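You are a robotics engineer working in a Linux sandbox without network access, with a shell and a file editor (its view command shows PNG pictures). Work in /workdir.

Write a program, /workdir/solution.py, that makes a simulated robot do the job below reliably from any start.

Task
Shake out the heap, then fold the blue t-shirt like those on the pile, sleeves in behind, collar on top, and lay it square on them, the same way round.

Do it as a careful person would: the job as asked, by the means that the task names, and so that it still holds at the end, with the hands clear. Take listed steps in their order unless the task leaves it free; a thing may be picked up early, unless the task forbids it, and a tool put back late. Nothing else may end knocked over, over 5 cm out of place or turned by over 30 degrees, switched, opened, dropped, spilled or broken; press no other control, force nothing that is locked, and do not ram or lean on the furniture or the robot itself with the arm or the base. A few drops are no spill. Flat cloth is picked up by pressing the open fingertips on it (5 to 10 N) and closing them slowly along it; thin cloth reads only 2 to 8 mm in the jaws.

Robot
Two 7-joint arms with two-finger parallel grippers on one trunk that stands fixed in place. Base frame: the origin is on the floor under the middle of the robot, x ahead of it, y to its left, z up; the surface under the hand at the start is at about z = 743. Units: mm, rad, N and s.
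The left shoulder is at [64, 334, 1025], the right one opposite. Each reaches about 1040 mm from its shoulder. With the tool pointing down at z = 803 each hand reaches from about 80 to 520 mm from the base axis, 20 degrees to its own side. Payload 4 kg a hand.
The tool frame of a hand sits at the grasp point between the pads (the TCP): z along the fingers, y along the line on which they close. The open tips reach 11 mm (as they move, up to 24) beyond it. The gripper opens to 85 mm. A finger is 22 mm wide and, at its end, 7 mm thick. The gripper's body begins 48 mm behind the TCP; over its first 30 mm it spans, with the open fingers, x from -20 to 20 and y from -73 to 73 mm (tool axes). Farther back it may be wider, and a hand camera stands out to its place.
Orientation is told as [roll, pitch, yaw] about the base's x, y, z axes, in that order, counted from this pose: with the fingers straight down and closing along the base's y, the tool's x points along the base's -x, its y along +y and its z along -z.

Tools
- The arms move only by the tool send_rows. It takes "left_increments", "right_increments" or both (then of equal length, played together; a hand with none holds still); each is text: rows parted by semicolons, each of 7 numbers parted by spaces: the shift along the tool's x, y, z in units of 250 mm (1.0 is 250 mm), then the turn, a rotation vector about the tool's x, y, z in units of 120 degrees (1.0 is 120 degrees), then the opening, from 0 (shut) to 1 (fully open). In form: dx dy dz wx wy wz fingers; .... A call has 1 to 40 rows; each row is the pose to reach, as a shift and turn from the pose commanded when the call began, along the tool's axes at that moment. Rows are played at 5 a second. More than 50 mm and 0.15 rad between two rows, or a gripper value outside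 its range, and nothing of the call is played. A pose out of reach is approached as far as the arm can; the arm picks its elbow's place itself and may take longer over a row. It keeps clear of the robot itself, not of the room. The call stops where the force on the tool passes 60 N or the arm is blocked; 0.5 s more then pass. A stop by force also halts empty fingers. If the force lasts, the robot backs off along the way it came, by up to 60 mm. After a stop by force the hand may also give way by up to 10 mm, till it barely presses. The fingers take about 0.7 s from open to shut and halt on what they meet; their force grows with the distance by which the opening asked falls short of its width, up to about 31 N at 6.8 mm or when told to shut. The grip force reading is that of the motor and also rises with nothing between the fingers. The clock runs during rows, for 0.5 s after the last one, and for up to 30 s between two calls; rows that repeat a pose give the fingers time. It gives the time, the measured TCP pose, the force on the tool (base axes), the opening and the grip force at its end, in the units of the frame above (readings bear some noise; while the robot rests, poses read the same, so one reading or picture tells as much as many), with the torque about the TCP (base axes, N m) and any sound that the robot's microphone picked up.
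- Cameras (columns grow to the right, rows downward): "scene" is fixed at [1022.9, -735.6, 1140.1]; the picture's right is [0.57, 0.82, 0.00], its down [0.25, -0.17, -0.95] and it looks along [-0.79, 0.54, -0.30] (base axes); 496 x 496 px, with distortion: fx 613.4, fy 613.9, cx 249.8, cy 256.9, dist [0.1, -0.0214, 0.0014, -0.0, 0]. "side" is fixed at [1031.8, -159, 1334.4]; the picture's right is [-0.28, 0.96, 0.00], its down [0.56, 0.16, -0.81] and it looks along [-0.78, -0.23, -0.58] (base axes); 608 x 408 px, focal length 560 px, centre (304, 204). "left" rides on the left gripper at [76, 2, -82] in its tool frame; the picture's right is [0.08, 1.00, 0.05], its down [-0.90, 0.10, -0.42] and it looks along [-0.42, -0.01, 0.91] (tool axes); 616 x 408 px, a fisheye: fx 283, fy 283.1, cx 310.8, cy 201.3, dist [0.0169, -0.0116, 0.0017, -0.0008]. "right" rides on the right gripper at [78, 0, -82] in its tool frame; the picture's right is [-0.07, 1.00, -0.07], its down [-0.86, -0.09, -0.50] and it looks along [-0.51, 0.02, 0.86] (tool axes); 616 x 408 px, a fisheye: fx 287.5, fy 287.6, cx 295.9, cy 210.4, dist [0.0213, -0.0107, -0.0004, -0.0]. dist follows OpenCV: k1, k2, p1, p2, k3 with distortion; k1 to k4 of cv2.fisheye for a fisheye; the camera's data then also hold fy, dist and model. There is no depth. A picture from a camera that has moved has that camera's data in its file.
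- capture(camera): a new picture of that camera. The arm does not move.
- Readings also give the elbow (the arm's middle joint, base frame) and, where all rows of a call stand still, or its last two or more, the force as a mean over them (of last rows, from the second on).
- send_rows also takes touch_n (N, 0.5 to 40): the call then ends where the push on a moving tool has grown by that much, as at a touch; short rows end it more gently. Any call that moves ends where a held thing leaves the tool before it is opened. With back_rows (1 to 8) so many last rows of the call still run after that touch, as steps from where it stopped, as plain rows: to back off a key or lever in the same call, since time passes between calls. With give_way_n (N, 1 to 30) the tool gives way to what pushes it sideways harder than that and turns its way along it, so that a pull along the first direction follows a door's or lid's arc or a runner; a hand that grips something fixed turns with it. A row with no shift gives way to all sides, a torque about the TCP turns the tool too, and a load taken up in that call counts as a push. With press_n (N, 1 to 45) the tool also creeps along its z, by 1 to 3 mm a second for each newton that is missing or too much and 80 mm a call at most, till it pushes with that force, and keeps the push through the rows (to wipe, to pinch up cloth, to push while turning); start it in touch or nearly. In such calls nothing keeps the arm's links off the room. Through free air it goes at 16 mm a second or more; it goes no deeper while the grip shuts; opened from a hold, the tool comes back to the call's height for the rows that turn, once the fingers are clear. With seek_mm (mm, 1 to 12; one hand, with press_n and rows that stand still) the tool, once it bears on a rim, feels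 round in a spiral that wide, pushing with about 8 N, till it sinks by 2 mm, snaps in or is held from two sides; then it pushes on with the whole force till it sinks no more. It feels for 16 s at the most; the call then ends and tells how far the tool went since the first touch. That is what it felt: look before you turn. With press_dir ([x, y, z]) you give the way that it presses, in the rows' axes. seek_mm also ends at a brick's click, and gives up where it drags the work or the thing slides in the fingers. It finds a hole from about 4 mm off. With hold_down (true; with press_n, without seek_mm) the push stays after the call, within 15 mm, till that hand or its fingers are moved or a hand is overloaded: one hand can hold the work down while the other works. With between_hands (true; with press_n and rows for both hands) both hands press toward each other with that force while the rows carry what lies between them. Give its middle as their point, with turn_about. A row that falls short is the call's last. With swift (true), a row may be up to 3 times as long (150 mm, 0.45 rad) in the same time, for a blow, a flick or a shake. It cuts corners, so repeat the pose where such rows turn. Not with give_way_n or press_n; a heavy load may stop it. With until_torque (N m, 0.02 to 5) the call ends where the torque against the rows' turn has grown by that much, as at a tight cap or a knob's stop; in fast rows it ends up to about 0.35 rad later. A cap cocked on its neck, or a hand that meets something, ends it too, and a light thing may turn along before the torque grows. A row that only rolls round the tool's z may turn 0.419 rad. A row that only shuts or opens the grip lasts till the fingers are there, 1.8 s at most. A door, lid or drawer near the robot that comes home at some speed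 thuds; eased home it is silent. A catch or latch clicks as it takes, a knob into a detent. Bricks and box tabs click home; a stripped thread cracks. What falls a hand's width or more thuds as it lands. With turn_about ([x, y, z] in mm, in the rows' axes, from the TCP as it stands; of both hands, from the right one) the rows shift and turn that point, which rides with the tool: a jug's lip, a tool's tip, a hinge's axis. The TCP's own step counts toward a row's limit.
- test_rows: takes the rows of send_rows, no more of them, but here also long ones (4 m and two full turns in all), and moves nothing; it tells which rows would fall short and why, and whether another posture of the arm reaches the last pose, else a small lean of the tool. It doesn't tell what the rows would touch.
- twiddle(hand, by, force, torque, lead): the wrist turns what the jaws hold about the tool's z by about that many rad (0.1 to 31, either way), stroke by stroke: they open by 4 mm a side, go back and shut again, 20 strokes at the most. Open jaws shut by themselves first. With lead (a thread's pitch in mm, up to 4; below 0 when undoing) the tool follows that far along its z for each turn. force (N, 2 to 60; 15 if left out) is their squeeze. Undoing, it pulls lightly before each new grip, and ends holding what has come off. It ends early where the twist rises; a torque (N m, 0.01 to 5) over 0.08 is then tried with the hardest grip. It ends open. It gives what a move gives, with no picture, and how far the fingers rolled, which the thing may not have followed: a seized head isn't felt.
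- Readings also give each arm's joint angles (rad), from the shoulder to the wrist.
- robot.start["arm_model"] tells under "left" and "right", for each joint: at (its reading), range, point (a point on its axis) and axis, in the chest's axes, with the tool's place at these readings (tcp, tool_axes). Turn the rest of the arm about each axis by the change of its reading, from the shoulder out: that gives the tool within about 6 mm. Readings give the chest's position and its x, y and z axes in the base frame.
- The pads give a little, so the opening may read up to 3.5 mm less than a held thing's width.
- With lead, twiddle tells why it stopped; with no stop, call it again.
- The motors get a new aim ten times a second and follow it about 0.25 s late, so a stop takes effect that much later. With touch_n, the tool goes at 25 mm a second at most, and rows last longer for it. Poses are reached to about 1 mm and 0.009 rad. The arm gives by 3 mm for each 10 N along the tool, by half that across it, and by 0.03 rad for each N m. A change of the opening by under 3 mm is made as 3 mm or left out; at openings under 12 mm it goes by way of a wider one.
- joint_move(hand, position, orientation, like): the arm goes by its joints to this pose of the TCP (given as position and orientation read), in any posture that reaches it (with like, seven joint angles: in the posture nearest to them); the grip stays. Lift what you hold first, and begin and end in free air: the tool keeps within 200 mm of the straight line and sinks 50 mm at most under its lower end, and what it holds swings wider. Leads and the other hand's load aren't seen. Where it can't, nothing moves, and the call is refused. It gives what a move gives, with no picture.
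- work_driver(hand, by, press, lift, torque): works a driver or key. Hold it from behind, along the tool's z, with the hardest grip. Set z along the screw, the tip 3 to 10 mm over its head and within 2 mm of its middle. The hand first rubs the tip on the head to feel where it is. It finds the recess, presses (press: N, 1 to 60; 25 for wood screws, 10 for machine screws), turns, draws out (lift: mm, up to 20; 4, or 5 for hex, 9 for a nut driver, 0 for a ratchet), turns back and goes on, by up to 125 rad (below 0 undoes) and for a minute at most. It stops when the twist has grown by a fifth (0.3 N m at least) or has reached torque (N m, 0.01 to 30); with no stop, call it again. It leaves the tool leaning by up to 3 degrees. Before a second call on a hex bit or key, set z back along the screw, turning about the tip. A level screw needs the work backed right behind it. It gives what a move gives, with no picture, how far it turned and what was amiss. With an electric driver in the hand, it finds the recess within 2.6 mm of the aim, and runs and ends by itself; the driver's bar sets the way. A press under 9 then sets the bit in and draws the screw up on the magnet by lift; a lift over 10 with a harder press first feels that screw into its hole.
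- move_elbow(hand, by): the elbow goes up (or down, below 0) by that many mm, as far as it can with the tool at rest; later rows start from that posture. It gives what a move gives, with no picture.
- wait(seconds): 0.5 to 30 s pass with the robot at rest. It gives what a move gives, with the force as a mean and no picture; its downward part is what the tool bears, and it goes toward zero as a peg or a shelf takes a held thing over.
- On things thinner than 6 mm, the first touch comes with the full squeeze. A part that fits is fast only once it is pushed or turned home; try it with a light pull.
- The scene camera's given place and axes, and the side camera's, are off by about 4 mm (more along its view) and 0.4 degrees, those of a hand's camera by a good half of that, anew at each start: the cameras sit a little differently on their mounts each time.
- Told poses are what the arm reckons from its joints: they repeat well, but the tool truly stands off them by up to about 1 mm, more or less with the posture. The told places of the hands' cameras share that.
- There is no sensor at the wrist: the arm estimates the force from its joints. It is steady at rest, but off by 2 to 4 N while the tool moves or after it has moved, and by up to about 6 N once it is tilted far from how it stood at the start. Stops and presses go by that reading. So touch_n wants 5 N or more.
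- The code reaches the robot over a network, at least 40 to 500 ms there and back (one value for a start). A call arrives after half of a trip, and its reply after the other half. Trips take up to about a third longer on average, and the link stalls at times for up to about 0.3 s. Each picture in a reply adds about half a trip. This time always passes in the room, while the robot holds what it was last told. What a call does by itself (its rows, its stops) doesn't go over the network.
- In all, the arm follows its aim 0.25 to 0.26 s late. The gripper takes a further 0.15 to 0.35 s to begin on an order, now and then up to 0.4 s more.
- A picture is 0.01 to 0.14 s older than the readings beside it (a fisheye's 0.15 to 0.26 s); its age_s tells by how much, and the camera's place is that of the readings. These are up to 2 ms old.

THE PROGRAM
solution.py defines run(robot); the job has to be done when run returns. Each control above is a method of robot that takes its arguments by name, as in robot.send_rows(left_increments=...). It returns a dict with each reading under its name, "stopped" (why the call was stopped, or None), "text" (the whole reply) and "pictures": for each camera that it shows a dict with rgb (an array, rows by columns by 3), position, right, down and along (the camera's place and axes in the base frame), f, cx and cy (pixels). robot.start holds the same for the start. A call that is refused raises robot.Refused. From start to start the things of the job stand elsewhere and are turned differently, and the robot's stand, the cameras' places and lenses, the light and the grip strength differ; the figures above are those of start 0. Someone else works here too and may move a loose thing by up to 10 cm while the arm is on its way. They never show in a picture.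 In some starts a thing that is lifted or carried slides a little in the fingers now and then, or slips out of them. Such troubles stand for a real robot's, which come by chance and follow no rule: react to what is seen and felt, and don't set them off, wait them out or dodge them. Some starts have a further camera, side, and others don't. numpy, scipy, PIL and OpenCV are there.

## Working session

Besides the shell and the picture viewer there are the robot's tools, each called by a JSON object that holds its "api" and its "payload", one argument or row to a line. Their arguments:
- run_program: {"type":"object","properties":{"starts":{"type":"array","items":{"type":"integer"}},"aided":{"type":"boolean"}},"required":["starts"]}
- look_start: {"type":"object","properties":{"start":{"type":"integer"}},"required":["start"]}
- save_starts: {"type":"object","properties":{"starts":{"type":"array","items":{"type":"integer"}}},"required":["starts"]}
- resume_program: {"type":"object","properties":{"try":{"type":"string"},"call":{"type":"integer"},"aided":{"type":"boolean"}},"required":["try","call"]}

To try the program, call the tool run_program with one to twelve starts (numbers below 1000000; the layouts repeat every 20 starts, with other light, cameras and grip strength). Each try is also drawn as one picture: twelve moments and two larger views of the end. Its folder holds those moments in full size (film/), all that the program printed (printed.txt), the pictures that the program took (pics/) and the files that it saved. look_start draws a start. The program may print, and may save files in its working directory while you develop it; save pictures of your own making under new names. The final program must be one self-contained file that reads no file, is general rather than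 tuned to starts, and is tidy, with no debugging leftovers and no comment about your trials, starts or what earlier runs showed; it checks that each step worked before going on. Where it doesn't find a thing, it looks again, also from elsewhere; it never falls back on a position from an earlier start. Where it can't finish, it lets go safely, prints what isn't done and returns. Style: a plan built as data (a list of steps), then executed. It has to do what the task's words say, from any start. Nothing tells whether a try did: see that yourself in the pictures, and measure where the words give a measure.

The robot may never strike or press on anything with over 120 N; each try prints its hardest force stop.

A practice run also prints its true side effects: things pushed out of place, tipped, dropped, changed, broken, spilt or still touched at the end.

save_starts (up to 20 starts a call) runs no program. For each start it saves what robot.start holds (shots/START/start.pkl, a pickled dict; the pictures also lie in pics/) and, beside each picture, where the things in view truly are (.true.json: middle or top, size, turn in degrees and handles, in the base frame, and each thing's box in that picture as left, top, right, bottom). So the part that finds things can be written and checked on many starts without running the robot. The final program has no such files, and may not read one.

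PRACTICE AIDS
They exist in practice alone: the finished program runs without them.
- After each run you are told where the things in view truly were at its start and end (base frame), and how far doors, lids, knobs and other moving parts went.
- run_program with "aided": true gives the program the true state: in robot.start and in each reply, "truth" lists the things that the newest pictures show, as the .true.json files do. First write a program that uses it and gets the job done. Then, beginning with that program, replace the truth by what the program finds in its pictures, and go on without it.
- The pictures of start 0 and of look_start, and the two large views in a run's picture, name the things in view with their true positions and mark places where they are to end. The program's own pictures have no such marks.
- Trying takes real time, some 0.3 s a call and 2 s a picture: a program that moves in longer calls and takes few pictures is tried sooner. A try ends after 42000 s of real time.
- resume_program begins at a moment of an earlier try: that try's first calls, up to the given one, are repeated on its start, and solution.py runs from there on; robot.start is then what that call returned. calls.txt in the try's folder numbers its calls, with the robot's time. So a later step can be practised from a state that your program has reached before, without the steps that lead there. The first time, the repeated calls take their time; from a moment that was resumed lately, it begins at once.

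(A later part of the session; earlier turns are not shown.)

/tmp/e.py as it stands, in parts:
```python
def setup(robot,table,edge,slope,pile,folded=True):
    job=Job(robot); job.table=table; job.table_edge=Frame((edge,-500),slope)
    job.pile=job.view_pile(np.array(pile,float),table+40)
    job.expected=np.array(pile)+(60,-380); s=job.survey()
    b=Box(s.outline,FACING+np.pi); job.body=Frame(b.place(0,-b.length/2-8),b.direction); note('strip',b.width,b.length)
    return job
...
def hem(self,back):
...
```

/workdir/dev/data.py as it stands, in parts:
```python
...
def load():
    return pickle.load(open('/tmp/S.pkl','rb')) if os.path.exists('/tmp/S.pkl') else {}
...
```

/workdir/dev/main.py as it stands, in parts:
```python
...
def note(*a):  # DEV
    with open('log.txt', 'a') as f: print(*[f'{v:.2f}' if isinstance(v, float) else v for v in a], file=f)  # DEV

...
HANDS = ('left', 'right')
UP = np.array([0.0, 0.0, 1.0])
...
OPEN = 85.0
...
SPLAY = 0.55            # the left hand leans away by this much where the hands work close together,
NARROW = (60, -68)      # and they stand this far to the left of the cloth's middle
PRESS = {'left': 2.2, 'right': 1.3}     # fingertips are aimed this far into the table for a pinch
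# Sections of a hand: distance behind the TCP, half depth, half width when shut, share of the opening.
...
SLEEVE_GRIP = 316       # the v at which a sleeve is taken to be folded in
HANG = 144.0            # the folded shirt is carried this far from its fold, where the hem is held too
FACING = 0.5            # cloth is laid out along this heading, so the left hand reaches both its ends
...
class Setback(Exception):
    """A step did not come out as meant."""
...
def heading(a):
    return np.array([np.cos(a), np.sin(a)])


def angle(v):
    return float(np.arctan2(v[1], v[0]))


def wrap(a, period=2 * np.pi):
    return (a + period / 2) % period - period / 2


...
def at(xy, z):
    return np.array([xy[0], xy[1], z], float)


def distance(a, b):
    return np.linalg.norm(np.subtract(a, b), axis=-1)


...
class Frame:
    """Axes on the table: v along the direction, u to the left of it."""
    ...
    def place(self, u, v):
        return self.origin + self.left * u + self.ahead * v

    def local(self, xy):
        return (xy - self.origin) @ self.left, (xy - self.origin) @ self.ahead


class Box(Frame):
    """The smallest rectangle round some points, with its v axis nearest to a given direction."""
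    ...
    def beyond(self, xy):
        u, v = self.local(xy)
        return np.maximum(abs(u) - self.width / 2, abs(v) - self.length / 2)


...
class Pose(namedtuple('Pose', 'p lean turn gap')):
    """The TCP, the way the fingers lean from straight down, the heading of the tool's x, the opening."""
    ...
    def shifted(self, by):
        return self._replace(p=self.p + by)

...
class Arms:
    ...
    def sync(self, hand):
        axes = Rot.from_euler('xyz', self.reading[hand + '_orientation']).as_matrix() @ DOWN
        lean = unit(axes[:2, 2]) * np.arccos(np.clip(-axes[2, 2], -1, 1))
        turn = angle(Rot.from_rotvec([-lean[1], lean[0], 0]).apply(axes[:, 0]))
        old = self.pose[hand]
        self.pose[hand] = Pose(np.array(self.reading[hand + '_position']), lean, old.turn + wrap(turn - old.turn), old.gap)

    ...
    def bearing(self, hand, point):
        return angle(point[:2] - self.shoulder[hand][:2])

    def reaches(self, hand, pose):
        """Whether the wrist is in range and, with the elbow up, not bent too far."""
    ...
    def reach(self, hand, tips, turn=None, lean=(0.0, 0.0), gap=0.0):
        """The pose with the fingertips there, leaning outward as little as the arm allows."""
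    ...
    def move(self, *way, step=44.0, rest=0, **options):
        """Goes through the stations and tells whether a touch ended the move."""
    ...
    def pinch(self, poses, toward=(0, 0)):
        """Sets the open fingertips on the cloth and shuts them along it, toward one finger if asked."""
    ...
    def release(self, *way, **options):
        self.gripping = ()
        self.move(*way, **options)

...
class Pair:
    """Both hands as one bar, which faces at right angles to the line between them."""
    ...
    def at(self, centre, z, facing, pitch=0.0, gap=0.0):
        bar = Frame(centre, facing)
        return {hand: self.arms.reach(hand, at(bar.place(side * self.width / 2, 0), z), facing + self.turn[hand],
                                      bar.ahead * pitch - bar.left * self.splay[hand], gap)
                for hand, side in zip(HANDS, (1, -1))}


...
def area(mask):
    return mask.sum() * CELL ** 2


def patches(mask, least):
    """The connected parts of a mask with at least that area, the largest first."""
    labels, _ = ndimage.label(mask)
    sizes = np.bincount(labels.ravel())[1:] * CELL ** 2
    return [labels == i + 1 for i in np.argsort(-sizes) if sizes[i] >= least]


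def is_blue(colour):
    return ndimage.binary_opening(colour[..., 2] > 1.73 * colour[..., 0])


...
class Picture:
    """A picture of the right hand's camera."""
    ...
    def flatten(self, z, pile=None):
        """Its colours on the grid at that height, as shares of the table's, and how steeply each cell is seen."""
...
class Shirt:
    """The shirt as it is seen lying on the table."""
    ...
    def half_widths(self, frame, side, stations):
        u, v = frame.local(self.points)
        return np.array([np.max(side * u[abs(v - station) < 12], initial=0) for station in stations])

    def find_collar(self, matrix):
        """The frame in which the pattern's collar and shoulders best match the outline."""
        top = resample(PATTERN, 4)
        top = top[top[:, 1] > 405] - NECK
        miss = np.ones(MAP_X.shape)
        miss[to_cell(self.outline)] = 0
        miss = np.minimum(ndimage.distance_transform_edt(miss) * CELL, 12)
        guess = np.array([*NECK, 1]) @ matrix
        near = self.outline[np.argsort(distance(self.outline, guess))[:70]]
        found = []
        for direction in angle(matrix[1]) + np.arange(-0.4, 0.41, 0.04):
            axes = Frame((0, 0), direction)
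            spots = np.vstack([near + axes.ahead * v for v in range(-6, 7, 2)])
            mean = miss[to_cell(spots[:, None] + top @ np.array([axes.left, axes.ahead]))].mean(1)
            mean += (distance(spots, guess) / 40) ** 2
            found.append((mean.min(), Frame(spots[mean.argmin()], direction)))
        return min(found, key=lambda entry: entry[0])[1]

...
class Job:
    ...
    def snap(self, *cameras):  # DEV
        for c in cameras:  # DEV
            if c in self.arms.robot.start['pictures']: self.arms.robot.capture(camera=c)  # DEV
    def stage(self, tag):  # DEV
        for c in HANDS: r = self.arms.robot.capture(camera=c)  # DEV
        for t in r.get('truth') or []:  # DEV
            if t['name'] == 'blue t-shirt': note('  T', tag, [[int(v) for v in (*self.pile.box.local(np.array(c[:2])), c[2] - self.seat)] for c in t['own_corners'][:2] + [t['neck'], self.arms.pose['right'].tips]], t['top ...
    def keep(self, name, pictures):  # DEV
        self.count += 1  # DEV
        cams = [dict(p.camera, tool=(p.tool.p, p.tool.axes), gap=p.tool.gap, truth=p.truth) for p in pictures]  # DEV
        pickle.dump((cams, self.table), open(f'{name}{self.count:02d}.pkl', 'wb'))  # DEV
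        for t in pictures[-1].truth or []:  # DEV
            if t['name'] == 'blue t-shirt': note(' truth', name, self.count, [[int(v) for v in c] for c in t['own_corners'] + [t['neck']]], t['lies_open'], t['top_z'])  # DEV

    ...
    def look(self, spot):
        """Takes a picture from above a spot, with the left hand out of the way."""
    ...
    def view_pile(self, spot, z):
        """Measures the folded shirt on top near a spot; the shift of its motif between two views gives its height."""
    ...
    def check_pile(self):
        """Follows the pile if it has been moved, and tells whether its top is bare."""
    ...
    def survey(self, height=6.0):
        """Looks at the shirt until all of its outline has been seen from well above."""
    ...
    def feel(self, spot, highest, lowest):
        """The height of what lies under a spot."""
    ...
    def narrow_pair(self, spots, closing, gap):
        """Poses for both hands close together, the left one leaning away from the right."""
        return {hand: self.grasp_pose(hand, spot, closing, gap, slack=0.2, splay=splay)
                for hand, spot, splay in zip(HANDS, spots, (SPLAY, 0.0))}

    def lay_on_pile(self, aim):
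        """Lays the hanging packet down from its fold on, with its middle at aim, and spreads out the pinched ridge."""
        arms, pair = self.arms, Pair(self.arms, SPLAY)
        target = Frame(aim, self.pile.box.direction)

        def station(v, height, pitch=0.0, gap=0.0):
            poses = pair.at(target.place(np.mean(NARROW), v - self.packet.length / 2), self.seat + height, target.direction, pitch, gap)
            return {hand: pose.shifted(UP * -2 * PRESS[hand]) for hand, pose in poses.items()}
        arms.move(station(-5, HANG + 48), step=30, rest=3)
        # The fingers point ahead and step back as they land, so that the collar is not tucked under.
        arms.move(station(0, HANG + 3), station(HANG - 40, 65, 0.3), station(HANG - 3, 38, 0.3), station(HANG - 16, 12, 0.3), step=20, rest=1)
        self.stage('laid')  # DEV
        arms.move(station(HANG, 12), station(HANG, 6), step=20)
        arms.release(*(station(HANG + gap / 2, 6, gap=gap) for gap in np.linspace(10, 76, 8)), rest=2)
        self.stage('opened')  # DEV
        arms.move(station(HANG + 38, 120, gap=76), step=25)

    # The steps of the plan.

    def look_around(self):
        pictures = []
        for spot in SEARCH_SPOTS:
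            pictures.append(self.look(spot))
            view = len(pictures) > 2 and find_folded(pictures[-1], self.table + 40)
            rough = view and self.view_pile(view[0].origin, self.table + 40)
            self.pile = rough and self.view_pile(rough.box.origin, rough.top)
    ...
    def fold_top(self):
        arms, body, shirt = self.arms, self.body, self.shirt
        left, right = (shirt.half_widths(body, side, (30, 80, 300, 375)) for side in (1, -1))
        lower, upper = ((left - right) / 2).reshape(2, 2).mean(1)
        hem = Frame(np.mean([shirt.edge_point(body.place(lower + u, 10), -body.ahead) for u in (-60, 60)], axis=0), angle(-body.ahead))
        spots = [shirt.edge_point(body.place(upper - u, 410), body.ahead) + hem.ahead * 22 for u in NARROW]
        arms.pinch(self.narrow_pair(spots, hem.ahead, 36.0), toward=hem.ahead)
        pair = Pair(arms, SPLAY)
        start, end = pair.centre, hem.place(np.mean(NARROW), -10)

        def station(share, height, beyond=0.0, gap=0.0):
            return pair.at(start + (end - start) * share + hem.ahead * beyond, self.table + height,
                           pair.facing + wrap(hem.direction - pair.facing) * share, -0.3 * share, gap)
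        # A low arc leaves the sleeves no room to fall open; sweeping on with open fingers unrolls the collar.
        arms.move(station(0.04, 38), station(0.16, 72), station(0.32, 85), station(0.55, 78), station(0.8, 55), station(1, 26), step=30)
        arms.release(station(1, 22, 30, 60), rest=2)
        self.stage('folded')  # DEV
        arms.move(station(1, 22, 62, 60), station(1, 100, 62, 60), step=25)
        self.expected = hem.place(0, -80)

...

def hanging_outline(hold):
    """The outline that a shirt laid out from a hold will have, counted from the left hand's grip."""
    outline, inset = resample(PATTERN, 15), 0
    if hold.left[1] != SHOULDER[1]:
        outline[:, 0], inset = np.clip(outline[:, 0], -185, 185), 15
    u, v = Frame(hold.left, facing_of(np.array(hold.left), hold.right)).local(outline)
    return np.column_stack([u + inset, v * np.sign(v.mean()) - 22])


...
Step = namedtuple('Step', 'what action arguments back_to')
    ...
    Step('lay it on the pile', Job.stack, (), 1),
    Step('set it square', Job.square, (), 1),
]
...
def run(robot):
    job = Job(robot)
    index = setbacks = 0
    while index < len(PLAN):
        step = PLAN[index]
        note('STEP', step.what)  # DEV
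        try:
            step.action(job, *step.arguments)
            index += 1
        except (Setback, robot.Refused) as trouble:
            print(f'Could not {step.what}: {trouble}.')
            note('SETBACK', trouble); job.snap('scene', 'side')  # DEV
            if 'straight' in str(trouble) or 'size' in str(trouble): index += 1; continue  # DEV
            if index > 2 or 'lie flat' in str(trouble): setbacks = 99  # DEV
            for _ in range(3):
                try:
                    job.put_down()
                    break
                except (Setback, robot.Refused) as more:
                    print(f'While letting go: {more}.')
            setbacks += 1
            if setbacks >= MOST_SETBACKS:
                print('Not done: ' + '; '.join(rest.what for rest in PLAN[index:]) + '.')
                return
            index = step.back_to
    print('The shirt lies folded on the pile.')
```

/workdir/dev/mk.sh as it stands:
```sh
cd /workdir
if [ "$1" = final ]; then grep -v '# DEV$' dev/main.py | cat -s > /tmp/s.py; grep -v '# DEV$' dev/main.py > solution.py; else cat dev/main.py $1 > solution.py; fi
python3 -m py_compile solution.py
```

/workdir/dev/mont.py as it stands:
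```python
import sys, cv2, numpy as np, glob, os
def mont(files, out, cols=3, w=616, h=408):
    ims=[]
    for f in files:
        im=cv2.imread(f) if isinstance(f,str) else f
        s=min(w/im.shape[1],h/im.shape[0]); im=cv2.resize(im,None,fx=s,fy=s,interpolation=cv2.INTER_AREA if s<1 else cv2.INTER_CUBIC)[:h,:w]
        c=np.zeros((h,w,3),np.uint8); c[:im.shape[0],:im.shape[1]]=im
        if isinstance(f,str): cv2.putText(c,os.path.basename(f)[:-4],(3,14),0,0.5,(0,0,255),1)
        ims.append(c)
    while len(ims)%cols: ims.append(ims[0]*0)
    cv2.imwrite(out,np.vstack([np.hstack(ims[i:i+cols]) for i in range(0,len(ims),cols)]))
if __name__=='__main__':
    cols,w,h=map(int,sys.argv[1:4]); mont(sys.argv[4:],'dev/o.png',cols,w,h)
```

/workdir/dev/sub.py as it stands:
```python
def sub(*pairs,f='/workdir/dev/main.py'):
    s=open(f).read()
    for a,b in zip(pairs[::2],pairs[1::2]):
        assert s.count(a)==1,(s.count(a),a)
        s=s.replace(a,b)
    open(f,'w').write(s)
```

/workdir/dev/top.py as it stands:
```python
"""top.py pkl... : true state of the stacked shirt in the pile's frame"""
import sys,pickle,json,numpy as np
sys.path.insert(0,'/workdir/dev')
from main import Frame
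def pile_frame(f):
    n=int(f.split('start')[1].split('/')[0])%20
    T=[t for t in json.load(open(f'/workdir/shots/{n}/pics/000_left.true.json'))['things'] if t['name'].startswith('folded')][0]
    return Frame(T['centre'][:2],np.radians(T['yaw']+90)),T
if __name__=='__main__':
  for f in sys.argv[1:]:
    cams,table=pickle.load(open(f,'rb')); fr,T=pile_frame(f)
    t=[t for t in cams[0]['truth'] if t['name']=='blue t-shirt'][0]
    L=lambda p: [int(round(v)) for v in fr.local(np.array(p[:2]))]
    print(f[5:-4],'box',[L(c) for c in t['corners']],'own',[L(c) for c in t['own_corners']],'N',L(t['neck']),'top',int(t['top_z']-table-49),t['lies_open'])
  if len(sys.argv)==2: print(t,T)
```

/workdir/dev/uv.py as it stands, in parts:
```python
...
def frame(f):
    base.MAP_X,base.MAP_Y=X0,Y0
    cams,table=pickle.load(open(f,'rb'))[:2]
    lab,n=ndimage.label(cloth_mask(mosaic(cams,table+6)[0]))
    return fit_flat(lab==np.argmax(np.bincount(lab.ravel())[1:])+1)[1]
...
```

```bash
cd /workdir; sed -n '10,$p' runs/029_start60/log.txt | cut -c1-160; R=runs/030_start60; sed -n '10,$p' $R/log.txt | cut -c1-160; python3 dev/top.py $R/top*.pkl | head -1;  python3 dev/mont.py 3 616 408 $(ls $R/pics/*.png | tail -14 | sed -n '1p;3,5p;8,12p')
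```

```text
  320 R19 l[395, -475, 811] e5 F-0.9 w35.5 J0.4,0.8,0.0 r[469, -580, 812] e2 F0.1 w36.3 J0.0,0.8,-0.4 
  elbows 0.21 0.00 None
  324 R24 l[395, -475, 776] e5 F-0.2 w35.5 J0.2,0.7,-0.0 r[469, -580, 777] e3 F-1.1 w36.3 J-0.0,0.7,-0.4 
  327 R58 l[410, -465, 741] e6 F4.6 w0.0 J0.2,0.7,0.0 r[484, -569, 742] e6 F9.6 w6.2 J-0.0,0.7,-0.5 
  330 R95 l[395, -475, 811] e1 F-0.4 w35.9 J0.2,0.8,-0.0 r[469, -580, 812] e1 F-0.5 w35.9 J-0.0,0.8,-0.4 
  320 R19 l[397, -476, 811] e4 F-0.6 w36.3 J0.4,0.8,0.0 r[472, -580, 812] e1 F0.1 w35.9 J-0.0,0.8,-0.4 
  elbows 0.39 -0.02 None
  323 R24 l[397, -476, 776] e5 F0.2 w36.3 J0.4,0.7,0.0 r[472, -580, 777] e1 F-1.2 w35.9 J-0.0,0.7,-0.4 
  326 R58 l[412, -466, 741] e7 F4.7 w2.0 J0.3,0.7,0.1 r[487, -569, 742] e6 F9.0 w8.2 J-0.0,0.7,-0.5 
  330 R140 l[717, -253, 769] e2 F0.2 w2.0 J-0.0,0.9,0.9 r[789, -358, 769] e2 F-0.1 w4.7 J0.1,1.4,-1.0 
  332 R166 l[741, -236, 765] e1 F-1.2 w60.5 J-0.1,0.8,0.9 r[814, -341, 765] e2 F0.0 w60.1 J0.1,1.2,-1.1 
  T folded [[-73, 270, -29], [-155, 360, -39], [-159, 299, -9], [-168, 380, -26]] 4.50
  335 R191 l[768, -218, 843] e1 F-0.9 w60.5 J-0.1,0.9,0.9 r[840, -323, 843] e1 F-1.6 w60.1 J0.2,1.3,-1.1 
  339 R194 l[465, 293, 1043] e3 F0.2 w85.0 J0.4,1.4,0.1 r[653, -341, 1073] e1 F-0.5 w84.6 J-0.2,1.1,-0.1 
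 truth map 2 [[747, -213, 758], [800, -322, 750], [725, -275, 747], [723, -337, 751], [789, -260, 744]] 0.30 785.00
packet [ 718.7 -321.4] 2.48 203.84 228.06 0.90 [ -7.5 -13.3]
  341 R197 l[465, 293, 1043] e2 F0.3 w85.0 J0.4,1.4,0.1 r[488, -66, 1073] e3 F-1.5 w84.6 J-0.4,1.0,-0.1 
  343 R198 l[465, 293, 1043] e2 F-0.1 w85.0 J0.4,1.4,0.1 r[483, -216, 1073] e1 F-1.2 w84.6 J-0.3,1.0,-0.0 
pile [521.  -46.7] -19.79 177.78 216.74 780.24 [  2.7 -20.6]
  347 R203 l[729, -239, 811] e1 F-0.3 w56.6 J0.2,0.8,0.2 r[806, -341, 812] e1 F-0.2 w56.2 J0.0,1.5,-0.8 
  elbows 0.20 0.05 None
  350 R210 l[729, -239, 776] e1 F-1.5 w56.6 J0.2,0.8,0.2 r[806, -341, 777] e1 F0.6 w56.2 J0.1,1.4,-0.8 
  354 R272 l[707, -255, 741] e9 F4.9 w8.6 J0.2,0.7,0.2 r[784, -358, 742] e10 F8.1 w9.8 J0.0,1.2,-0.8 
  358 R329 l[611, -327, 997] e2 F-0.8 w8.2 J0.3,1.1,-0.0 r[687, -430, 997] e1 F-2.3 w9.8 J0.0,1.7,-0.6 
  363 R417 l[429, 50, 979] e2 F0.6 w7.4 J-0.3,1.2,1.7 r[386, -70, 981] e1 F-1.5 w9.4 J0.0,1.2,-2.3 
  367 R496 l[554, 5, 799] e2 F5.0 w7.4 J-0.4,0.5,2.1 r[511, -115, 801] e4 F4.7 w9.4 J0.2,0.5,-2.6 
  T laid [[65, 18, 10], [-49, 13, 19], [9, 40, 9], [-67, 13, 9]] 51.50
  368 R534 l[569, 0, 793] e5 F8.5 w7.4 J-0.1,1.0,1.8 r[526, -121, 795] e7 F12.6 w9.4 J-0.1,0.8,-2.2 
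  371 R586 l[605, -13, 793] e1 F-0.1 w76.8 J-0.1,1.1,1.7 r[562, -134, 795] e5 F7.3 w78.0 J-0.1,0.9,-2.2 
  T opened [[65, 48, 3], [-49, 45, 11], [6, 54, 4], [-67, 67, 3]] 44.50
  373 R607 l[605, -13, 907] e1 F-1.3 w76.8 J-0.1,1.3,1.6 r[562, -134, 909] e1 F-0.3 w76.8 J-0.0,1.1,-2.2 
  378 R611 l[465, 293, 1043] e2 F-0.8 w85.0 J0.4,1.3,0.1 r[487, -68, 1073] e1 F-0.8 w85.0 J-0.7,1.1,-0.2 
  380 R613 l[465, 293, 1043] e2 F-0.3 w85.0 J0.4,1.3,0.1 r[482, -217, 1073] e1 F-1.7 w85.0 J-0.6,1.0,-0.0 
pile [513.7 -39.3] -21.04 198.75 216.30 814.21 [-6.1 -8.9]
 truth top 3 [[593, -2, 798], [550, -112, 805], [563, -25, 801], [497, -54, 801], [574, -59, 796]] 0.27 838.00
030_start60/top03 box [[-91, -119], [-84, 77], [99, 69], [101, -117]] own [[70, 50], [-48, 50], [37, 31], [-13, -21]] N [10, 53] top 46 0.27
```

View /workdir/dev/o.png

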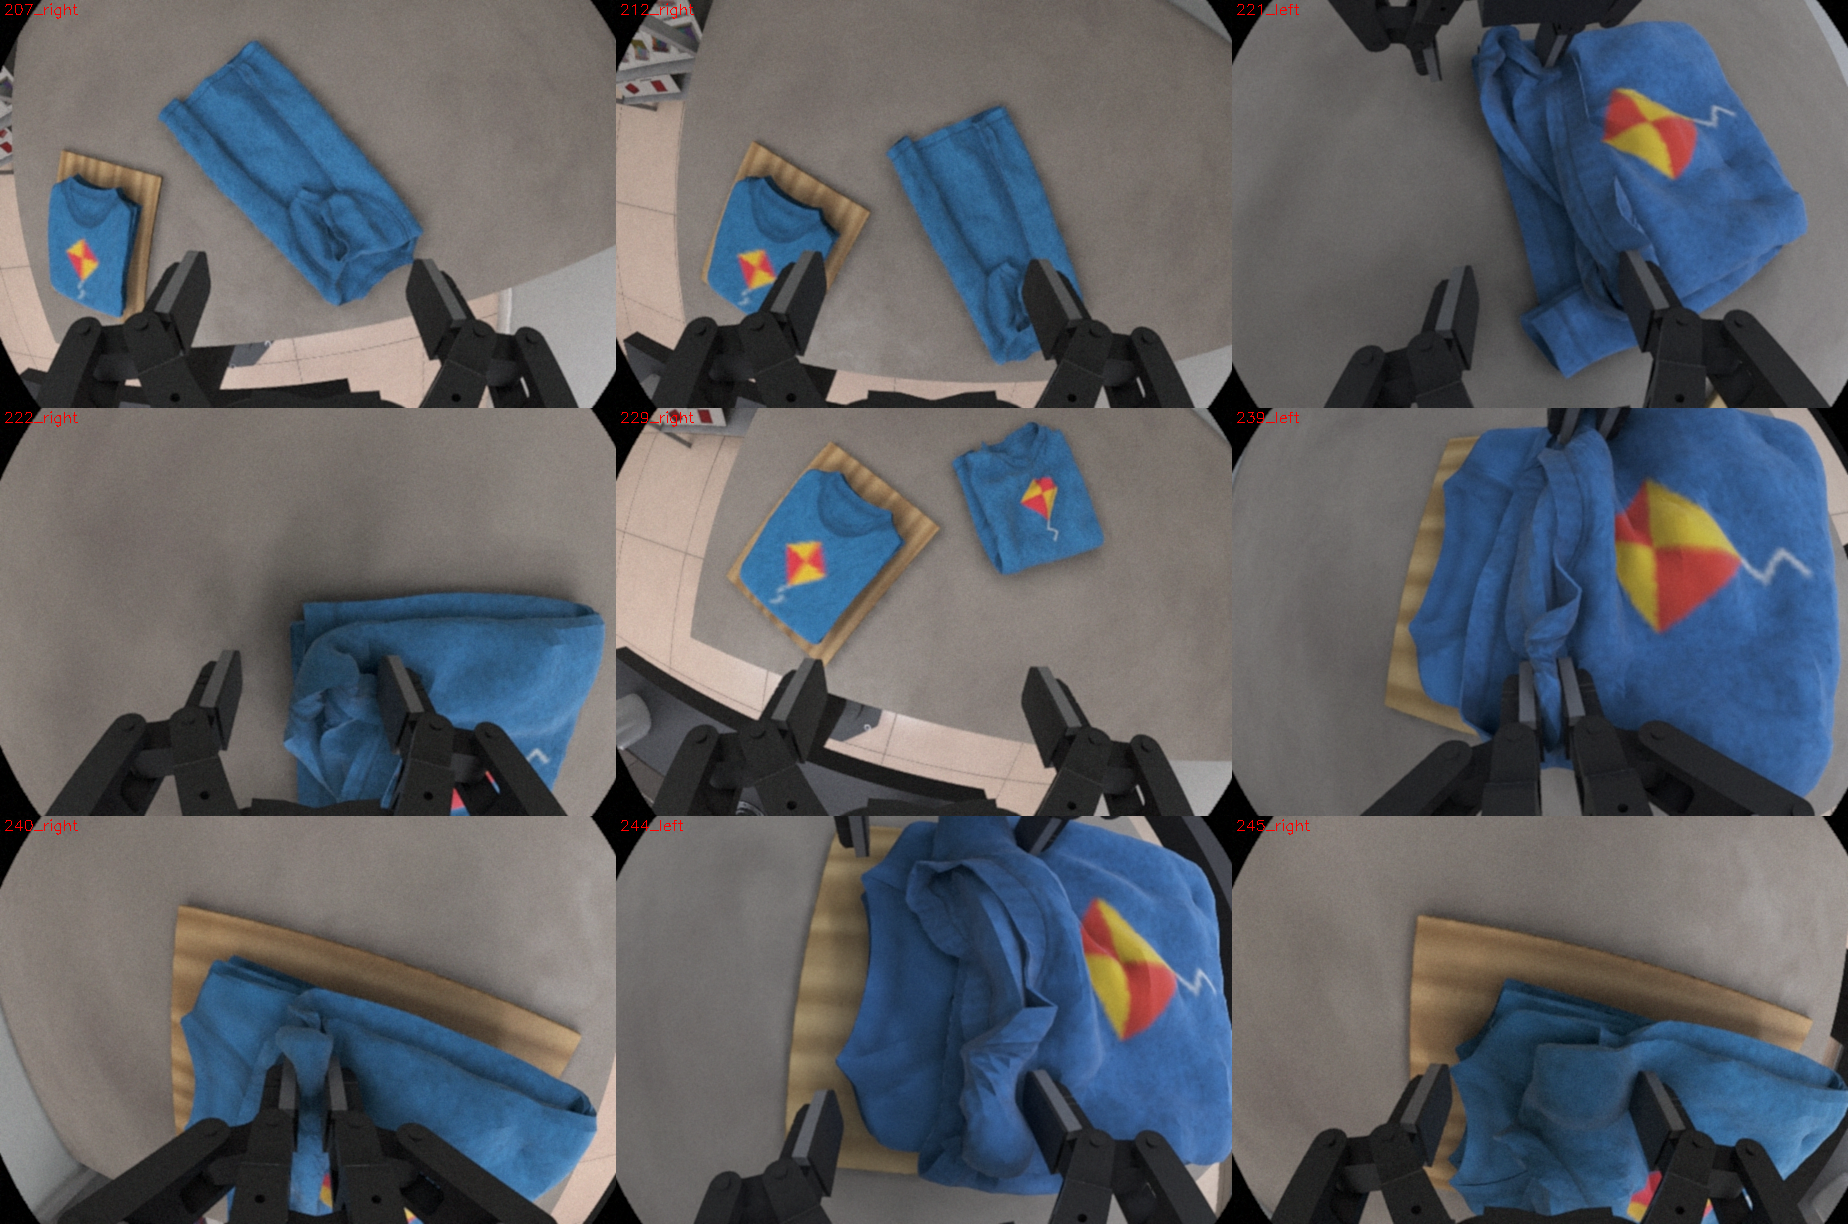

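```bash
cd /workdir; R=runs/030_start60; sed -n '214,222p' $R/calls.txt | cut -c1-260; python3 - <<'E'
import json,numpy as np
for n in ('239_left','244_left','240_right','245_right'):
    d=json.load(open(f'/workdir/runs/030_start60/pics/{n}.json')); print(n,{k:d[k] for k in d if k in('position','along')})
E
python3 -c "
import json
for t in json.load(open('/workdir/shots/0/pics/000_left.true.json'))['things']: print(t)"
```

```text
239_left {'position': [529.1, 0.9, 938.9], 'along': [0.1633, -0.1578, -0.9738]}
244_left {'position': [612.6, -34.4, 925.9], 'along': [-0.1219, -0.056, -0.991]}
240_right {'position': [470.8, -180.5, 913.5], 'along': [0.2993, 0.3357, -0.8931]}
245_right {'position': [549.5, -207.8, 895.6], 'along': [0.0364, 0.4337, -0.9003]}
{'name': 'blue t-shirt', 'centre': [583.0, -373.0, 770.0], 'corners': [[499.0, -279.0, 750.0], [535.0, -460.0, 780.0], [630.0, -483.0, 755.0], [646.0, -280.0, 753.0]], 'top_z': 816.0, 'own_corners': [[632.0, -416.0, 744.0], [644.0, -325.0, 744.0], [629.0, -288.0, 744.0], [587.0, -466.0, 744.0]], 'lies_open': 0.2, 'neck': [503.0, -310.0, 744.0], 'box': [71, 88, 204, 235]}
{'name': 'folded blue t-shirt', 'centre': [521.0, -49.0, 782.0], 'size': [189.0, 229.0, 21.0], 'yaw': -111.0, 'tilt': 0, 'foot_top_z': [771.0, 792.0], 'box': [263, 22, 475, 235]}
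{'name': 'folded blue t-shirt', 'centre': [527.0, -47.0, 761.0], 'size': [189.0, 229.0, 21.0], 'yaw': -113.0, 'tilt': 0, 'foot_top_z': [748.0, 773.0]}
{'name': 'pile board', 'centre': [525.0, -48.0, 747.0], 'size': [230.0, 280.0, 8.0], 'yaw': -112.0, 'tilt': 0, 'foot_top_z': [743.0, 751.0], 'box': [239, -4, 497, 258]}
```

```bash
cd /workdir/dev; cat > k2.py <<'E'
def run(robot):
    job=Job(robot); arms=job.arms
    job.look((450,-750))
    job.table=T=job.feel((500,-700),773,703); note('table',T)
    fr=Frame((521,-49),np.radians(-21))
    for u,v in ((0,0),(70,30),(-70,30),(70,85),(-70,85),(0,90),(85,0),(0,-100)):
        note('PILE',u,v,job.feel(fr.place(u,v),T+65,T+20)-T)
    job.look((450,-750))
    for hand,spot in (('right',(520,-680)),('left',(720,-230))):
        b=arms.bearing(hand,np.array(spot))
        for tilt,gap in ((0,0),(0,56),(0.3,56),(0.55,0),(0.55,30),(0.55,56),(0.55,76),(0.85,40)):
            def P(z):
                p=Pose(np.zeros(3),heading(b)*tilt,b,gap); return {hand:p.shifted(at(spot,T+z)-p.tips)}
            if not arms.reaches(hand,P(0)[hand]): continue
            arms.move(P(30),rest=3); out=[]
            for z in (6,1,-1,-3,-5,-7):
                arms.move(P(z),rest=2,step=12); r=arms.reading
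                out.append(f"{z}: F{r[hand+'_force'][2]} dz{r[hand+'_position'][2]-arms.pose[hand].p[2]:.1f}")
                if r[hand+'_force'][2]>14: break
            note('CAL',hand,tilt,gap,' | '.join(out)); arms.move(P(30))
        job.look((450,-750))
E
cd ..; sh dev/mk.sh dev/k2.py
```

```text
(no output)
```

{"api": "run_program", "payload": {
  "starts": [60,0,20],
  "aided": true
}}

```text
start 60: the program ran to its end; ended at 206 s after 141 calls; force stops 0; side effects: none; picture: runs/031_start60/film.png
truly, at the start (base frame, mm): blue t-shirt middle [583.0, -372.0, 770.0], its own corners (two of the hem, then the upper outer ends) [[632.0, -416.0, 744.0], [644.0, -325.0, 744.0], [629.0, -288.0, 744.0], [587.0, -466.0, 744.0]], the middle of its top edge [503.0, -310.0, 744.0], 20% lying open; folded blue t-shirt middle [521.0, -49.0, 782.0], turned -111.0 degrees; folded blue t-shirt middle [527.0, -47.0, 761.0], turned -113.0 degrees; pile board middle [525.0, -48.0, 747.0], turned -112.0 degrees
truly, at the end (base frame, mm): blue t-shirt middle [583.0, -372.0, 770.0], its own corners (two of the hem, then the upper outer ends) [[632.0, -416.0, 744.0], [644.0, -325.0, 744.0], [629.0, -288.0, 744.0], [587.0, -466.0, 744.0]], the middle of its top edge [503.0, -310.0, 744.0], 20% lying open; folded blue t-shirt middle [521.0, -49.0, 782.0], turned -111.0 degrees

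start 0: the program ran to its end; ended at 221 s after 140 calls; force stops 0; side effects: none; picture: runs/031_start0/film.png
truly, at the start (base frame, mm): blue t-shirt middle [583.0, -373.0, 770.0], its own corners (two of the hem, then the upper outer ends) [[632.0, -416.0, 744.0], [644.0, -325.0, 744.0], [629.0, -288.0, 744.0], [587.0, -466.0, 744.0]], the middle of its top edge [503.0, -310.0, 744.0], 20% lying open; folded blue t-shirt middle [521.0, -49.0, 782.0], turned -111.0 degrees; folded blue t-shirt middle [527.0, -47.0, 761.0], turned -113.0 degrees; pile board middle [525.0, -48.0, 747.0], turned -112.0 degrees
truly, at the end (base frame, mm): blue t-shirt middle [583.0, -373.0, 770.0], its own corners (two of the hem, then the upper outer ends) [[632.0, -416.0, 744.0], [644.0, -325.0, 744.0], [629.0, -288.0, 744.0], [587.0, -466.0, 744.0]], the middle of its top edge [503.0, -310.0, 744.0], 20% lying open; folded blue t-shirt middle [521.0, -49.0, 782.0], turned -111.0 degrees

start 20: the program ran to its end; ended at 240 s after 140 calls; force stops 0; side effects: none; picture: runs/031_start20/film.png
truly, at the start (base frame, mm): blue t-shirt middle [583.0, -373.0, 770.0], its own corners (two of the hem, then the upper outer ends) [[632.0, -416.0, 744.0], [644.0, -325.0, 744.0], [629.0, -288.0, 744.0], [587.0, -466.0, 744.0]], the middle of its top edge [503.0, -310.0, 744.0], 20% lying open; folded blue t-shirt middle [521.0, -49.0, 782.0], turned -111.0 degrees; folded blue t-shirt middle [527.0, -47.0, 761.0], turned -113.0 degrees; pile board middle [525.0, -48.0, 747.0], turned -112.0 degrees
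truly, at the end (base frame, mm): blue t-shirt middle [583.0, -373.0, 770.0], its own corners (two of the hem, then the upper outer ends) [[632.0, -416.0, 744.0], [644.0, -325.0, 744.0], [629.0, -288.0, 744.0], [587.0, -466.0, 744.0]], the middle of its top edge [503.0, -310.0, 744.0], 20% lying open; folded blue t-shirt middle [521.0, -49.0, 782.0], turned -111.0 degrees
```

```bash
cd /workdir; for d in runs/031*; do echo $d; grep -E '^(table|PILE)' $d/log.txt | tr '\n' ' '; echo; grep -E '^CAL' $d/log.txt; done
```

```text
runs/031_start0
table 741.92 PILE 0 0 45.49 PILE 70 30 46.30 PILE -70 30 46.94 PILE 70 85 47.53 PILE -70 85 48.28 PILE 0 90 46.64 PILE 85 0 47.76 PILE 0 -100 46.07 
CAL right 0 0 6: F-1.0 dz-0.2 | 1: F-0.5 dz-0.3 | -1: F2.3 dz1.3 | -3: F4.9 dz3.3 | -5: F8.2 dz5.3 | -7: F11.4 dz7.3
CAL right 0 56 6: F0.6 dz-0.6 | 1: F-0.4 dz0.1 | -1: F2.0 dz1.2 | -3: F5.0 dz3.2 | -5: F8.1 dz5.1 | -7: F11.3 dz6.8
CAL right 0.30 56 6: F0.9 dz-0.2 | 1: F-0.2 dz-0.3 | -1: F3.0 dz1.2 | -3: F6.0 dz3.2 | -5: F9.1 dz5.1 | -7: F12.2 dz7.0
CAL right 0.55 0 6: F-0.4 dz0.0 | 1: F0.6 dz-0.1 | -1: F3.5 dz0.9 | -3: F6.0 dz2.9 | -5: F9.4 dz4.9 | -7: F13.3 dz6.9
CAL right 0.55 30 6: F0.8 dz-0.2 | 1: F0.9 dz0.5 | -1: F3.4 dz1.2 | -3: F6.9 dz3.2 | -5: F10.0 dz5.1 | -7: F13.4 dz7.1
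CAL right 0.55 56 6: F0.9 dz-0.4 | 1: F-0.1 dz-0.1 | -1: F1.7 dz0.9 | -3: F5.8 dz2.8 | -5: F8.8 dz4.8 | -7: F12.1 dz6.6
CAL right 0.55 76 6: F0.9 dz0.1 | 1: F1.2 dz-0.3 | -1: F3.5 dz0.8 | -3: F6.9 dz2.7 | -5: F10.1 dz4.5 | -7: F13.7 dz7.5
CAL right 0.85 40 6: F0.8 dz0.0 | 1: F0.7 dz0.1 | -1: F3.3 dz0.6 | -3: F6.7 dz2.5 | -5: F10.1 dz4.5 | -7: F13.4 dz6.4
CAL left 0.55 0 6: F-0.1 dz3.0 | 1: F-0.7 dz2.9 | -1: F0.6 dz2.8 | -3: F1.1 dz3.7 | -5: F3.7 dz5.7 | -7: F5.7 dz7.7
CAL left 0.55 30 6: F-1.5 dz2.2 | 1: F-0.6 dz2.5 | -1: F0.9 dz2.8 | -3: F2.4 dz3.9 | -5: F5.1 dz5.9 | -7: F7.0 dz7.9
CAL left 0.55 56 6: F-1.4 dz2.4 | 1: F-1.3 dz2.8 | -1: F-0.7 dz2.7 | -3: F1.6 dz3.6 | -5: F4.2 dz5.6 | -7: F6.2 dz7.6
CAL left 0.55 76 6: F-2.0 dz3.2 | 1: F0.1 dz2.7 | -1: F-0.3 dz2.6 | -3: F2.2 dz4.0 | -5: F4.7 dz5.9 | -7: F6.6 dz7.8
CAL left 0.85 40 6: F-0.8 dz2.9 | 1: F-0.4 dz3.6 | -1: F0.4 dz3.4 | -3: F1.9 dz3.9 | -5: F4.8 dz5.9 | -7: F6.9 dz7.8
runs/031_start20
table 742.18 PILE 0 0 46.50 PILE 70 30 47.17 PILE -70 30 47.37 PILE 70 85 47.07 PILE -70 85 48.60 PILE 0 90 49.21 PILE 85 0 47.31 PILE 0 -100 48.88 
CAL right 0 0 6: F0.2 dz-1.6 | 1: F1.3 dz-0.4 | -1: F4.4 dz1.6 | -3: F7.6 dz3.5 | -5: F10.9 dz5.5 | -7: F14.1 dz7.5
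CAL right 0 56 6: F0.7 dz-0.8 | 1: F1.7 dz-0.5 | -1: F4.2 dz1.4 | -3: F7.4 dz3.3 | -5: F10.6 dz5.1 | -7: F13.5 dz6.5
CAL right 0.30 56 6: F0.3 dz0.6 | 1: F0.5 dz0.9 | -1: F2.8 dz1.3 | -3: F6.6 dz3.2 | -5: F8.4 dz5.3 | -7: F12.1 dz6.9
CAL right 0.55 0 6: F1.8 dz0.5 | 1: F2.7 dz0.3 | -1: F4.8 dz1.4 | -3: F7.9 dz3.4 | -5: F11.2 dz5.4 | -7: F14.4 dz7.4
CAL right 0.55 30 6: F0.6 dz0.5 | 1: F1.2 dz0.2 | -1: F3.0 dz1.3 | -3: F6.2 dz3.3 | -5: F9.5 dz5.3 | -7: F12.8 dz7.2
CAL right 0.55 56 6: F1.1 dz0.3 | 1: F0.7 dz0.7 | -1: F3.1 dz1.5 | -3: F6.9 dz3.5 | -5: F10.1 dz5.4 | -7: F13.4 dz7.2
CAL right 0.55 76 6: F1.4 dz0.3 | 1: F0.7 dz0.3 | -1: F3.3 dz1.6 | -3: F6.4 dz3.4 | -5: F9.6 dz5.2 | -7: F10.8 dz6.4
CAL right 0.85 40 6: F0.8 dz0.2 | 1: F1.0 dz0.4 | -1: F3.4 dz1.3 | -3: F6.9 dz3.3 | -5: F10.2 dz5.2 | -7: F13.3 dz7.2
CAL left 0.55 0 6: F-0.7 dz1.1 | 1: F-0.8 dz0.8 | -1: F0.9 dz1.7 | -3: F3.4 dz3.7 | -5: F5.4 dz5.7 | -7: F7.5 dz7.7
CAL left 0.55 30 6: F-0.7 dz0.3 | 1: F0.2 dz0.1 | -1: F2.4 dz1.8 | -3: F4.3 dz3.8 | -5: F6.5 dz5.8 | -7: F8.6 dz7.8
CAL left 0.55 56 6: F0.1 dz0.8 | 1: F-1.1 dz0.9 | -1: F0.7 dz1.8 | -3: F3.0 dz3.7 | -5: F5.3 dz5.6 | -7: F7.3 dz7.5
CAL left 0.55 76 6: F-0.8 dz0.4 | 1: F-1.7 dz1.0 | -1: F-0.2 dz1.7 | -3: F1.9 dz3.5 | -5: F3.5 dz5.4 | -7: F4.7 dz7.4
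CAL left 0.85 40 6: F-1.7 dz0.6 | 1: F-1.7 dz0.5 | -1: F0.3 dz1.9 | -3: F2.6 dz3.8 | -5: F4.6 dz5.7 | -7: F6.6 dz7.6
runs/031_start60
table 742.99 PILE 0 0 45.30 PILE 70 30 46.66 PILE -70 30 46.47 PILE 70 85 48.57 PILE -70 85 48.81 PILE 0 90 47.27 PILE 85 0 46.76 PILE 0 -100 48.67 
CAL right 0 0 6: F0.4 dz0.2 | 1: F1.1 dz-0.1 | -1: F2.8 dz1.3 | -3: F5.8 dz3.3 | -5: F9.0 dz5.3 | -7: F12.4 dz7.3
CAL right 0 56 6: F-0.5 dz0.5 | 1: F-0.1 dz0.1 | -1: F1.4 dz1.0 | -3: F4.7 dz3.0 | -5: F7.8 dz4.9 | -7: F11.3 dz7.6
CAL right 0.30 56 6: F-2.0 dz-0.4 | 1: F-1.4 dz-0.5 | -1: F0.5 dz1.1 | -3: F4.8 dz3.0 | -5: F8.0 dz5.0 | -7: F13.3 dz7.6
CAL right 0.55 0 6: F-0.9 dz0.6 | 1: F-1.1 dz0.6 | -1: F1.3 dz1.4 | -3: F4.6 dz3.4 | -5: F8.0 dz5.3 | -7: F11.3 dz7.3
CAL right 0.55 30 6: F-0.6 dz0.4 | 1: F-0.9 dz0.4 | -1: F1.1 dz1.2 | -3: F4.8 dz3.1 | -5: F8.1 dz5.1 | -7: F11.4 dz7.1
CAL right 0.55 56 6: F-1.5 dz0.4 | 1: F-0.4 dz0.5 | -1: F1.8 dz1.3 | -3: F5.5 dz3.2 | -5: F8.9 dz5.1 | -7: F12.2 dz7.1
CAL right 0.55 76 6: F-1.0 dz1.0 | 1: F-0.7 dz-0.2 | -1: F1.6 dz1.1 | -3: F5.1 dz3.0 | -5: F8.3 dz4.9 | -7: F9.9 dz6.7
CAL right 0.85 40 6: F0.9 dz0.1 | 1: F-0.4 dz0.5 | -1: F1.6 dz1.2 | -3: F5.2 dz3.2 | -5: F8.9 dz5.1 | -7: F12.2 dz7.1
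CAL left 0.55 0 6: F0.7 dz0.7 | 1: F0.0 dz0.1 | -1: F1.8 dz1.3 | -3: F4.3 dz3.3 | -5: F6.4 dz5.3 | -7: F8.4 dz7.2
CAL left 0.55 30 6: F-0.7 dz0.3 | 1: F-0.2 dz0.3 | -1: F1.1 dz1.6 | -3: F3.4 dz3.5 | -5: F5.5 dz5.5 | -7: F7.3 dz7.4
CAL left 0.55 56 6: F0.4 dz1.1 | 1: F0.4 dz0.9 | -1: F2.1 dz1.5 | -3: F3.6 dz3.2 | -5: F5.4 dz5.0 | -7: F7.4 dz7.0
CAL left 0.55 76 6: F-0.2 dz0.1 | 1: F-0.5 dz0.4 | -1: F2.1 dz1.4 | -3: F4.2 dz3.2 | -5: F6.3 dz4.9 | -7: F8.4 dz6.8
CAL left 0.85 40 6: F0.8 dz0.5 | 1: F-0.3 dz1.0 | -1: F-0.2 dz1.0 | -3: F3.1 dz2.8 | -5: F5.2 dz4.8 | -7: F7.3 dz6.7
```

```bash
cd /workdir/dev; python3 - <<'E'
import re
from sub import sub
s=open('main.py').read()
a=s.index("    def lay_on_pile(self, aim):"); b=s.index("    # The steps of the plan.")
s=s[:a]+s[b:]
a=s.index("        start, end = pair.centre, hem.place(np.mean(NARROW), -10)"); b=s.index("def hanging_outline(hold):")
s=s[:a]+'''        start, end = pair.centre, hem.place(np.mean(NARROW), -17)

        def station(share, height, beyond=0.0, gap=0.0):
            return pair.at(start + (end - start) * share + hem.ahead * beyond, self.table + height,
                           pair.facing + wrap(hem.direction - pair.facing) * share, -0.3 * share, gap)
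        # An arc that ends low leaves the sleeves no room to fall open.
        arms.move(station(0.02, 40), station(0.09, 78), station(0.2, 105), station(0.35, 110), station(0.55, 88),
                  station(0.8, 56), station(1, 27), step=36)
        # Sweeping on with the fingers ajar unrolls the collar.
        arms.release(station(1, 22, gap=24), rest=2)
        self.stage('folded')  # DEV
        arms.move(station(1, 18, 52, 24), station(1, 100, 55, 24), step=25)
        self.expected = hem.place(0, -80)

    def inspect(self):
        shirt, others = self.survey(height=14), self.pile.box
        packet = self.packet = Box(shirt.outline, angle(-self.body.ahead))
        note('packet', packet.origin, np.degrees(wrap(packet.direction - self.body.direction, np.pi)), packet.width, packet.length, area(shirt.mask) / packet.width / packet.length, shirt.face_up and (np.array(packet.local(shirt.motif)), shirt.collar_reach(packet) - packet.length / 2))  # DEV
        if abs(packet.width - others.width - 9) > 19 or abs(packet.length - others.length - 11) > 16:
            raise Setback('the folded shirt is not the size of the others')
        if area(shirt.mask) < 0.82 * packet.width * packet.length:
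            raise Setback('the folded shirt is not square')
        if not shirt.face_up or distance(packet.local(shirt.motif), (0, packet.length / 2 - 126)) > 17:
            raise Setback('the collar does not lie flat in the middle')

    def stack(self):
        arms, packet = self.arms, self.packet
        if not self.check_pile():
            raise Setback('the top of the pile is not bare')
        box, hang, grip = self.pile.box, packet.length - CHEST, packet.length / 2 - CHEST
        arms.pinch(self.narrow_pair([packet.place(u, grip + 28) for u in NARROW], packet.ahead, 56.0), toward=-packet.ahead)
        pair = Pair(arms, SPLAY)
        arms.move(*(pair.at(pair.centre - packet.ahead * back, self.table + height, pair.facing)
                    for back, height in ((25, 80), (100, hang + 110))), step=30)

        def station(v, height, pitch=0.0, gap=0.0):
            poses = pair.at(box.place(np.mean(NARROW), grip + v), self.seat + height, box.direction, pitch, gap)
            return {hand: pose.shifted(UP * -2.5 * PRESS[hand]) for hand, pose in poses.items()}
        arms.move(station(-hang - 5, hang + 55), step=30, rest=3)
        for hand in HANDS:
            arms.sync(hand)
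        # The fingers point ahead and step back as they land, so that the collar is not tucked under.
        arms.move(station(-hang, hang + 10), station(-42, 78, 0.35), station(-6, 50, 0.35), station(-20, 18, 0.35), step=20, rest=1)
        self.stage('laid')  # DEV
        arms.move(station(0, 17), station(0, 8), step=20)
        # One finger of each hand pins the shirt while the other smooths out the pinched ridge.
        arms.release(*(station(gap / 2, 8, gap=gap) for gap in np.linspace(10, 76, 9)), rest=2)
        self.stage('opened')  # DEV
        arms.move(station(38, 125, gap=76), step=25)

    def verify(self):
        arms, box = self.arms, self.pile.box
        seen = self.view_pile(box.origin, self.seat + 22)
        self.keep('top', self.last_views); self.snap('side', 'scene')  # DEV
        # Seen at a slant from behind, the collar stands out beyond those under it.
        arms.move({'right': arms.reach('right', at(box.place(0, -90), self.seat + 80), box.direction - np.pi / 2, box.ahead * 0.3, OPEN)}, rest=1)
        picture = Picture(arms)
        self.look(box.origin - (0, 160))
        colour, steep = picture.flatten(self.seat + 6)
        self.keep('slant', [picture])  # DEV
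        cloth = patches(is_blue(colour) & (steep > 0), 3000)
        if cloth: note('reach', Shirt(cloth[0], colour).collar_reach(box))  # DEV
        if not (seen and cloth and seen.top > self.pile.top + 12):
            raise Setback('the shirt does not lie folded on the pile')
        off = np.subtract(box.local(seen.motif), self.packet.local(self.shirt.motif))
        note('motif', np.array(box.local(seen.motif)), off, np.array(box.local(seen.box.origin)), np.degrees(wrap(seen.box.direction - box.direction, np.pi / 2)), box.beyond(seen.box.points).max())  # DEV
        if np.linalg.norm(off) > 17 or box.beyond(seen.box.points).max() > 20:
            raise Setback('the shirt does not lie square on the pile')
        if Shirt(cloth[0], colour).collar_reach(box).min() < box.length / 2 - 30:
            raise Setback('the collar does not lie flat')


'''+s[b:]
open('main.py','w').write(s)
sub("PRESS = {'left': 2.2, 'right': 1.3} ","PRESS = {'left': 4.0, 'right': 1.8} ",
"HANG = 144.0            # the folded shirt is carried this far from its fold, where the hem is held too",
"CHEST = 103.0           # the folded shirt is carried this far below its collar",
"""    def find_collar(self, matrix):
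""","""    def collar_reach(self, frame):
        \"\"\"How far a folded shirt reaches along v at its neck and to either side.\"\"\"
        return self.half_widths(Frame(frame.origin, frame.direction - np.pi / 2), 1, (-60, 0, 60))

    def find_collar(self, matrix):
""",
"Step('set it square', Job.square, (), 1)","Step('see that it lies square and flat', Job.verify, (), 1)",
"if 'straight' in str(trouble) or 'size' in str(trouble): index += 1; continue","if 'straight' in str(trouble) or index == 6 and job.shirt.face_up: index += 1; continue")
E
cat > x6.py <<'E'
def run(robot):
    self=job=setup(robot,743.0,290,0,(521,-49))
    self.seat = 790
    job.fold_top()
    try: job.inspect()
    except Setback as e: note(e)
    job.stack()
    try: job.verify()
    except Setback as e: note(e)
E
cd ..; cat dev/h.py dev/x6.py > /tmp/e.py; sh dev/mk.sh /tmp/e.py
```

```text
(no output)
```

{"api": "resume_program", "payload": {
  "try": "019_start60",
  "call": 165,
  "aided": true
}}

```text
start 60: the program ran to its end; ended at 388 s after 51 calls; force stops 0; side effects: none; picture: runs/032_start60/film.png
truly, at the start (base frame, mm): blue t-shirt middle [583.0, -372.0, 770.0], its own corners (two of the hem, then the upper outer ends) [[632.0, -416.0, 744.0], [644.0, -325.0, 744.0], [629.0, -288.0, 744.0], [587.0, -466.0, 744.0]], the middle of its top edge [503.0, -310.0, 744.0], 20% lying open; folded blue t-shirt middle [521.0, -49.0, 782.0], turned -111.0 degrees; folded blue t-shirt middle [527.0, -47.0, 761.0], turned -113.0 degrees; pile board middle [525.0, -48.0, 747.0], turned -112.0 degrees
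truly, at the end (base frame, mm): blue t-shirt middle [487.0, -34.0, 806.0], its own corners (two of the hem, then the upper outer ends) [[509.0, 2.0, 807.0], [510.0, -144.0, 768.0], [477.0, -27.0, 800.0], [483.0, -39.0, 808.0]], the middle of its top edge [589.0, -64.0, 794.0], 30% lying open; folded blue t-shirt middle [507.0, -20.0, 782.0], turned -133.0 degrees; folded blue t-shirt middle [527.0, -47.0, 761.0], turned -113.0 degrees; pile board middle [525.0, -48.0, 747.0], turned -112.0 degrees
```

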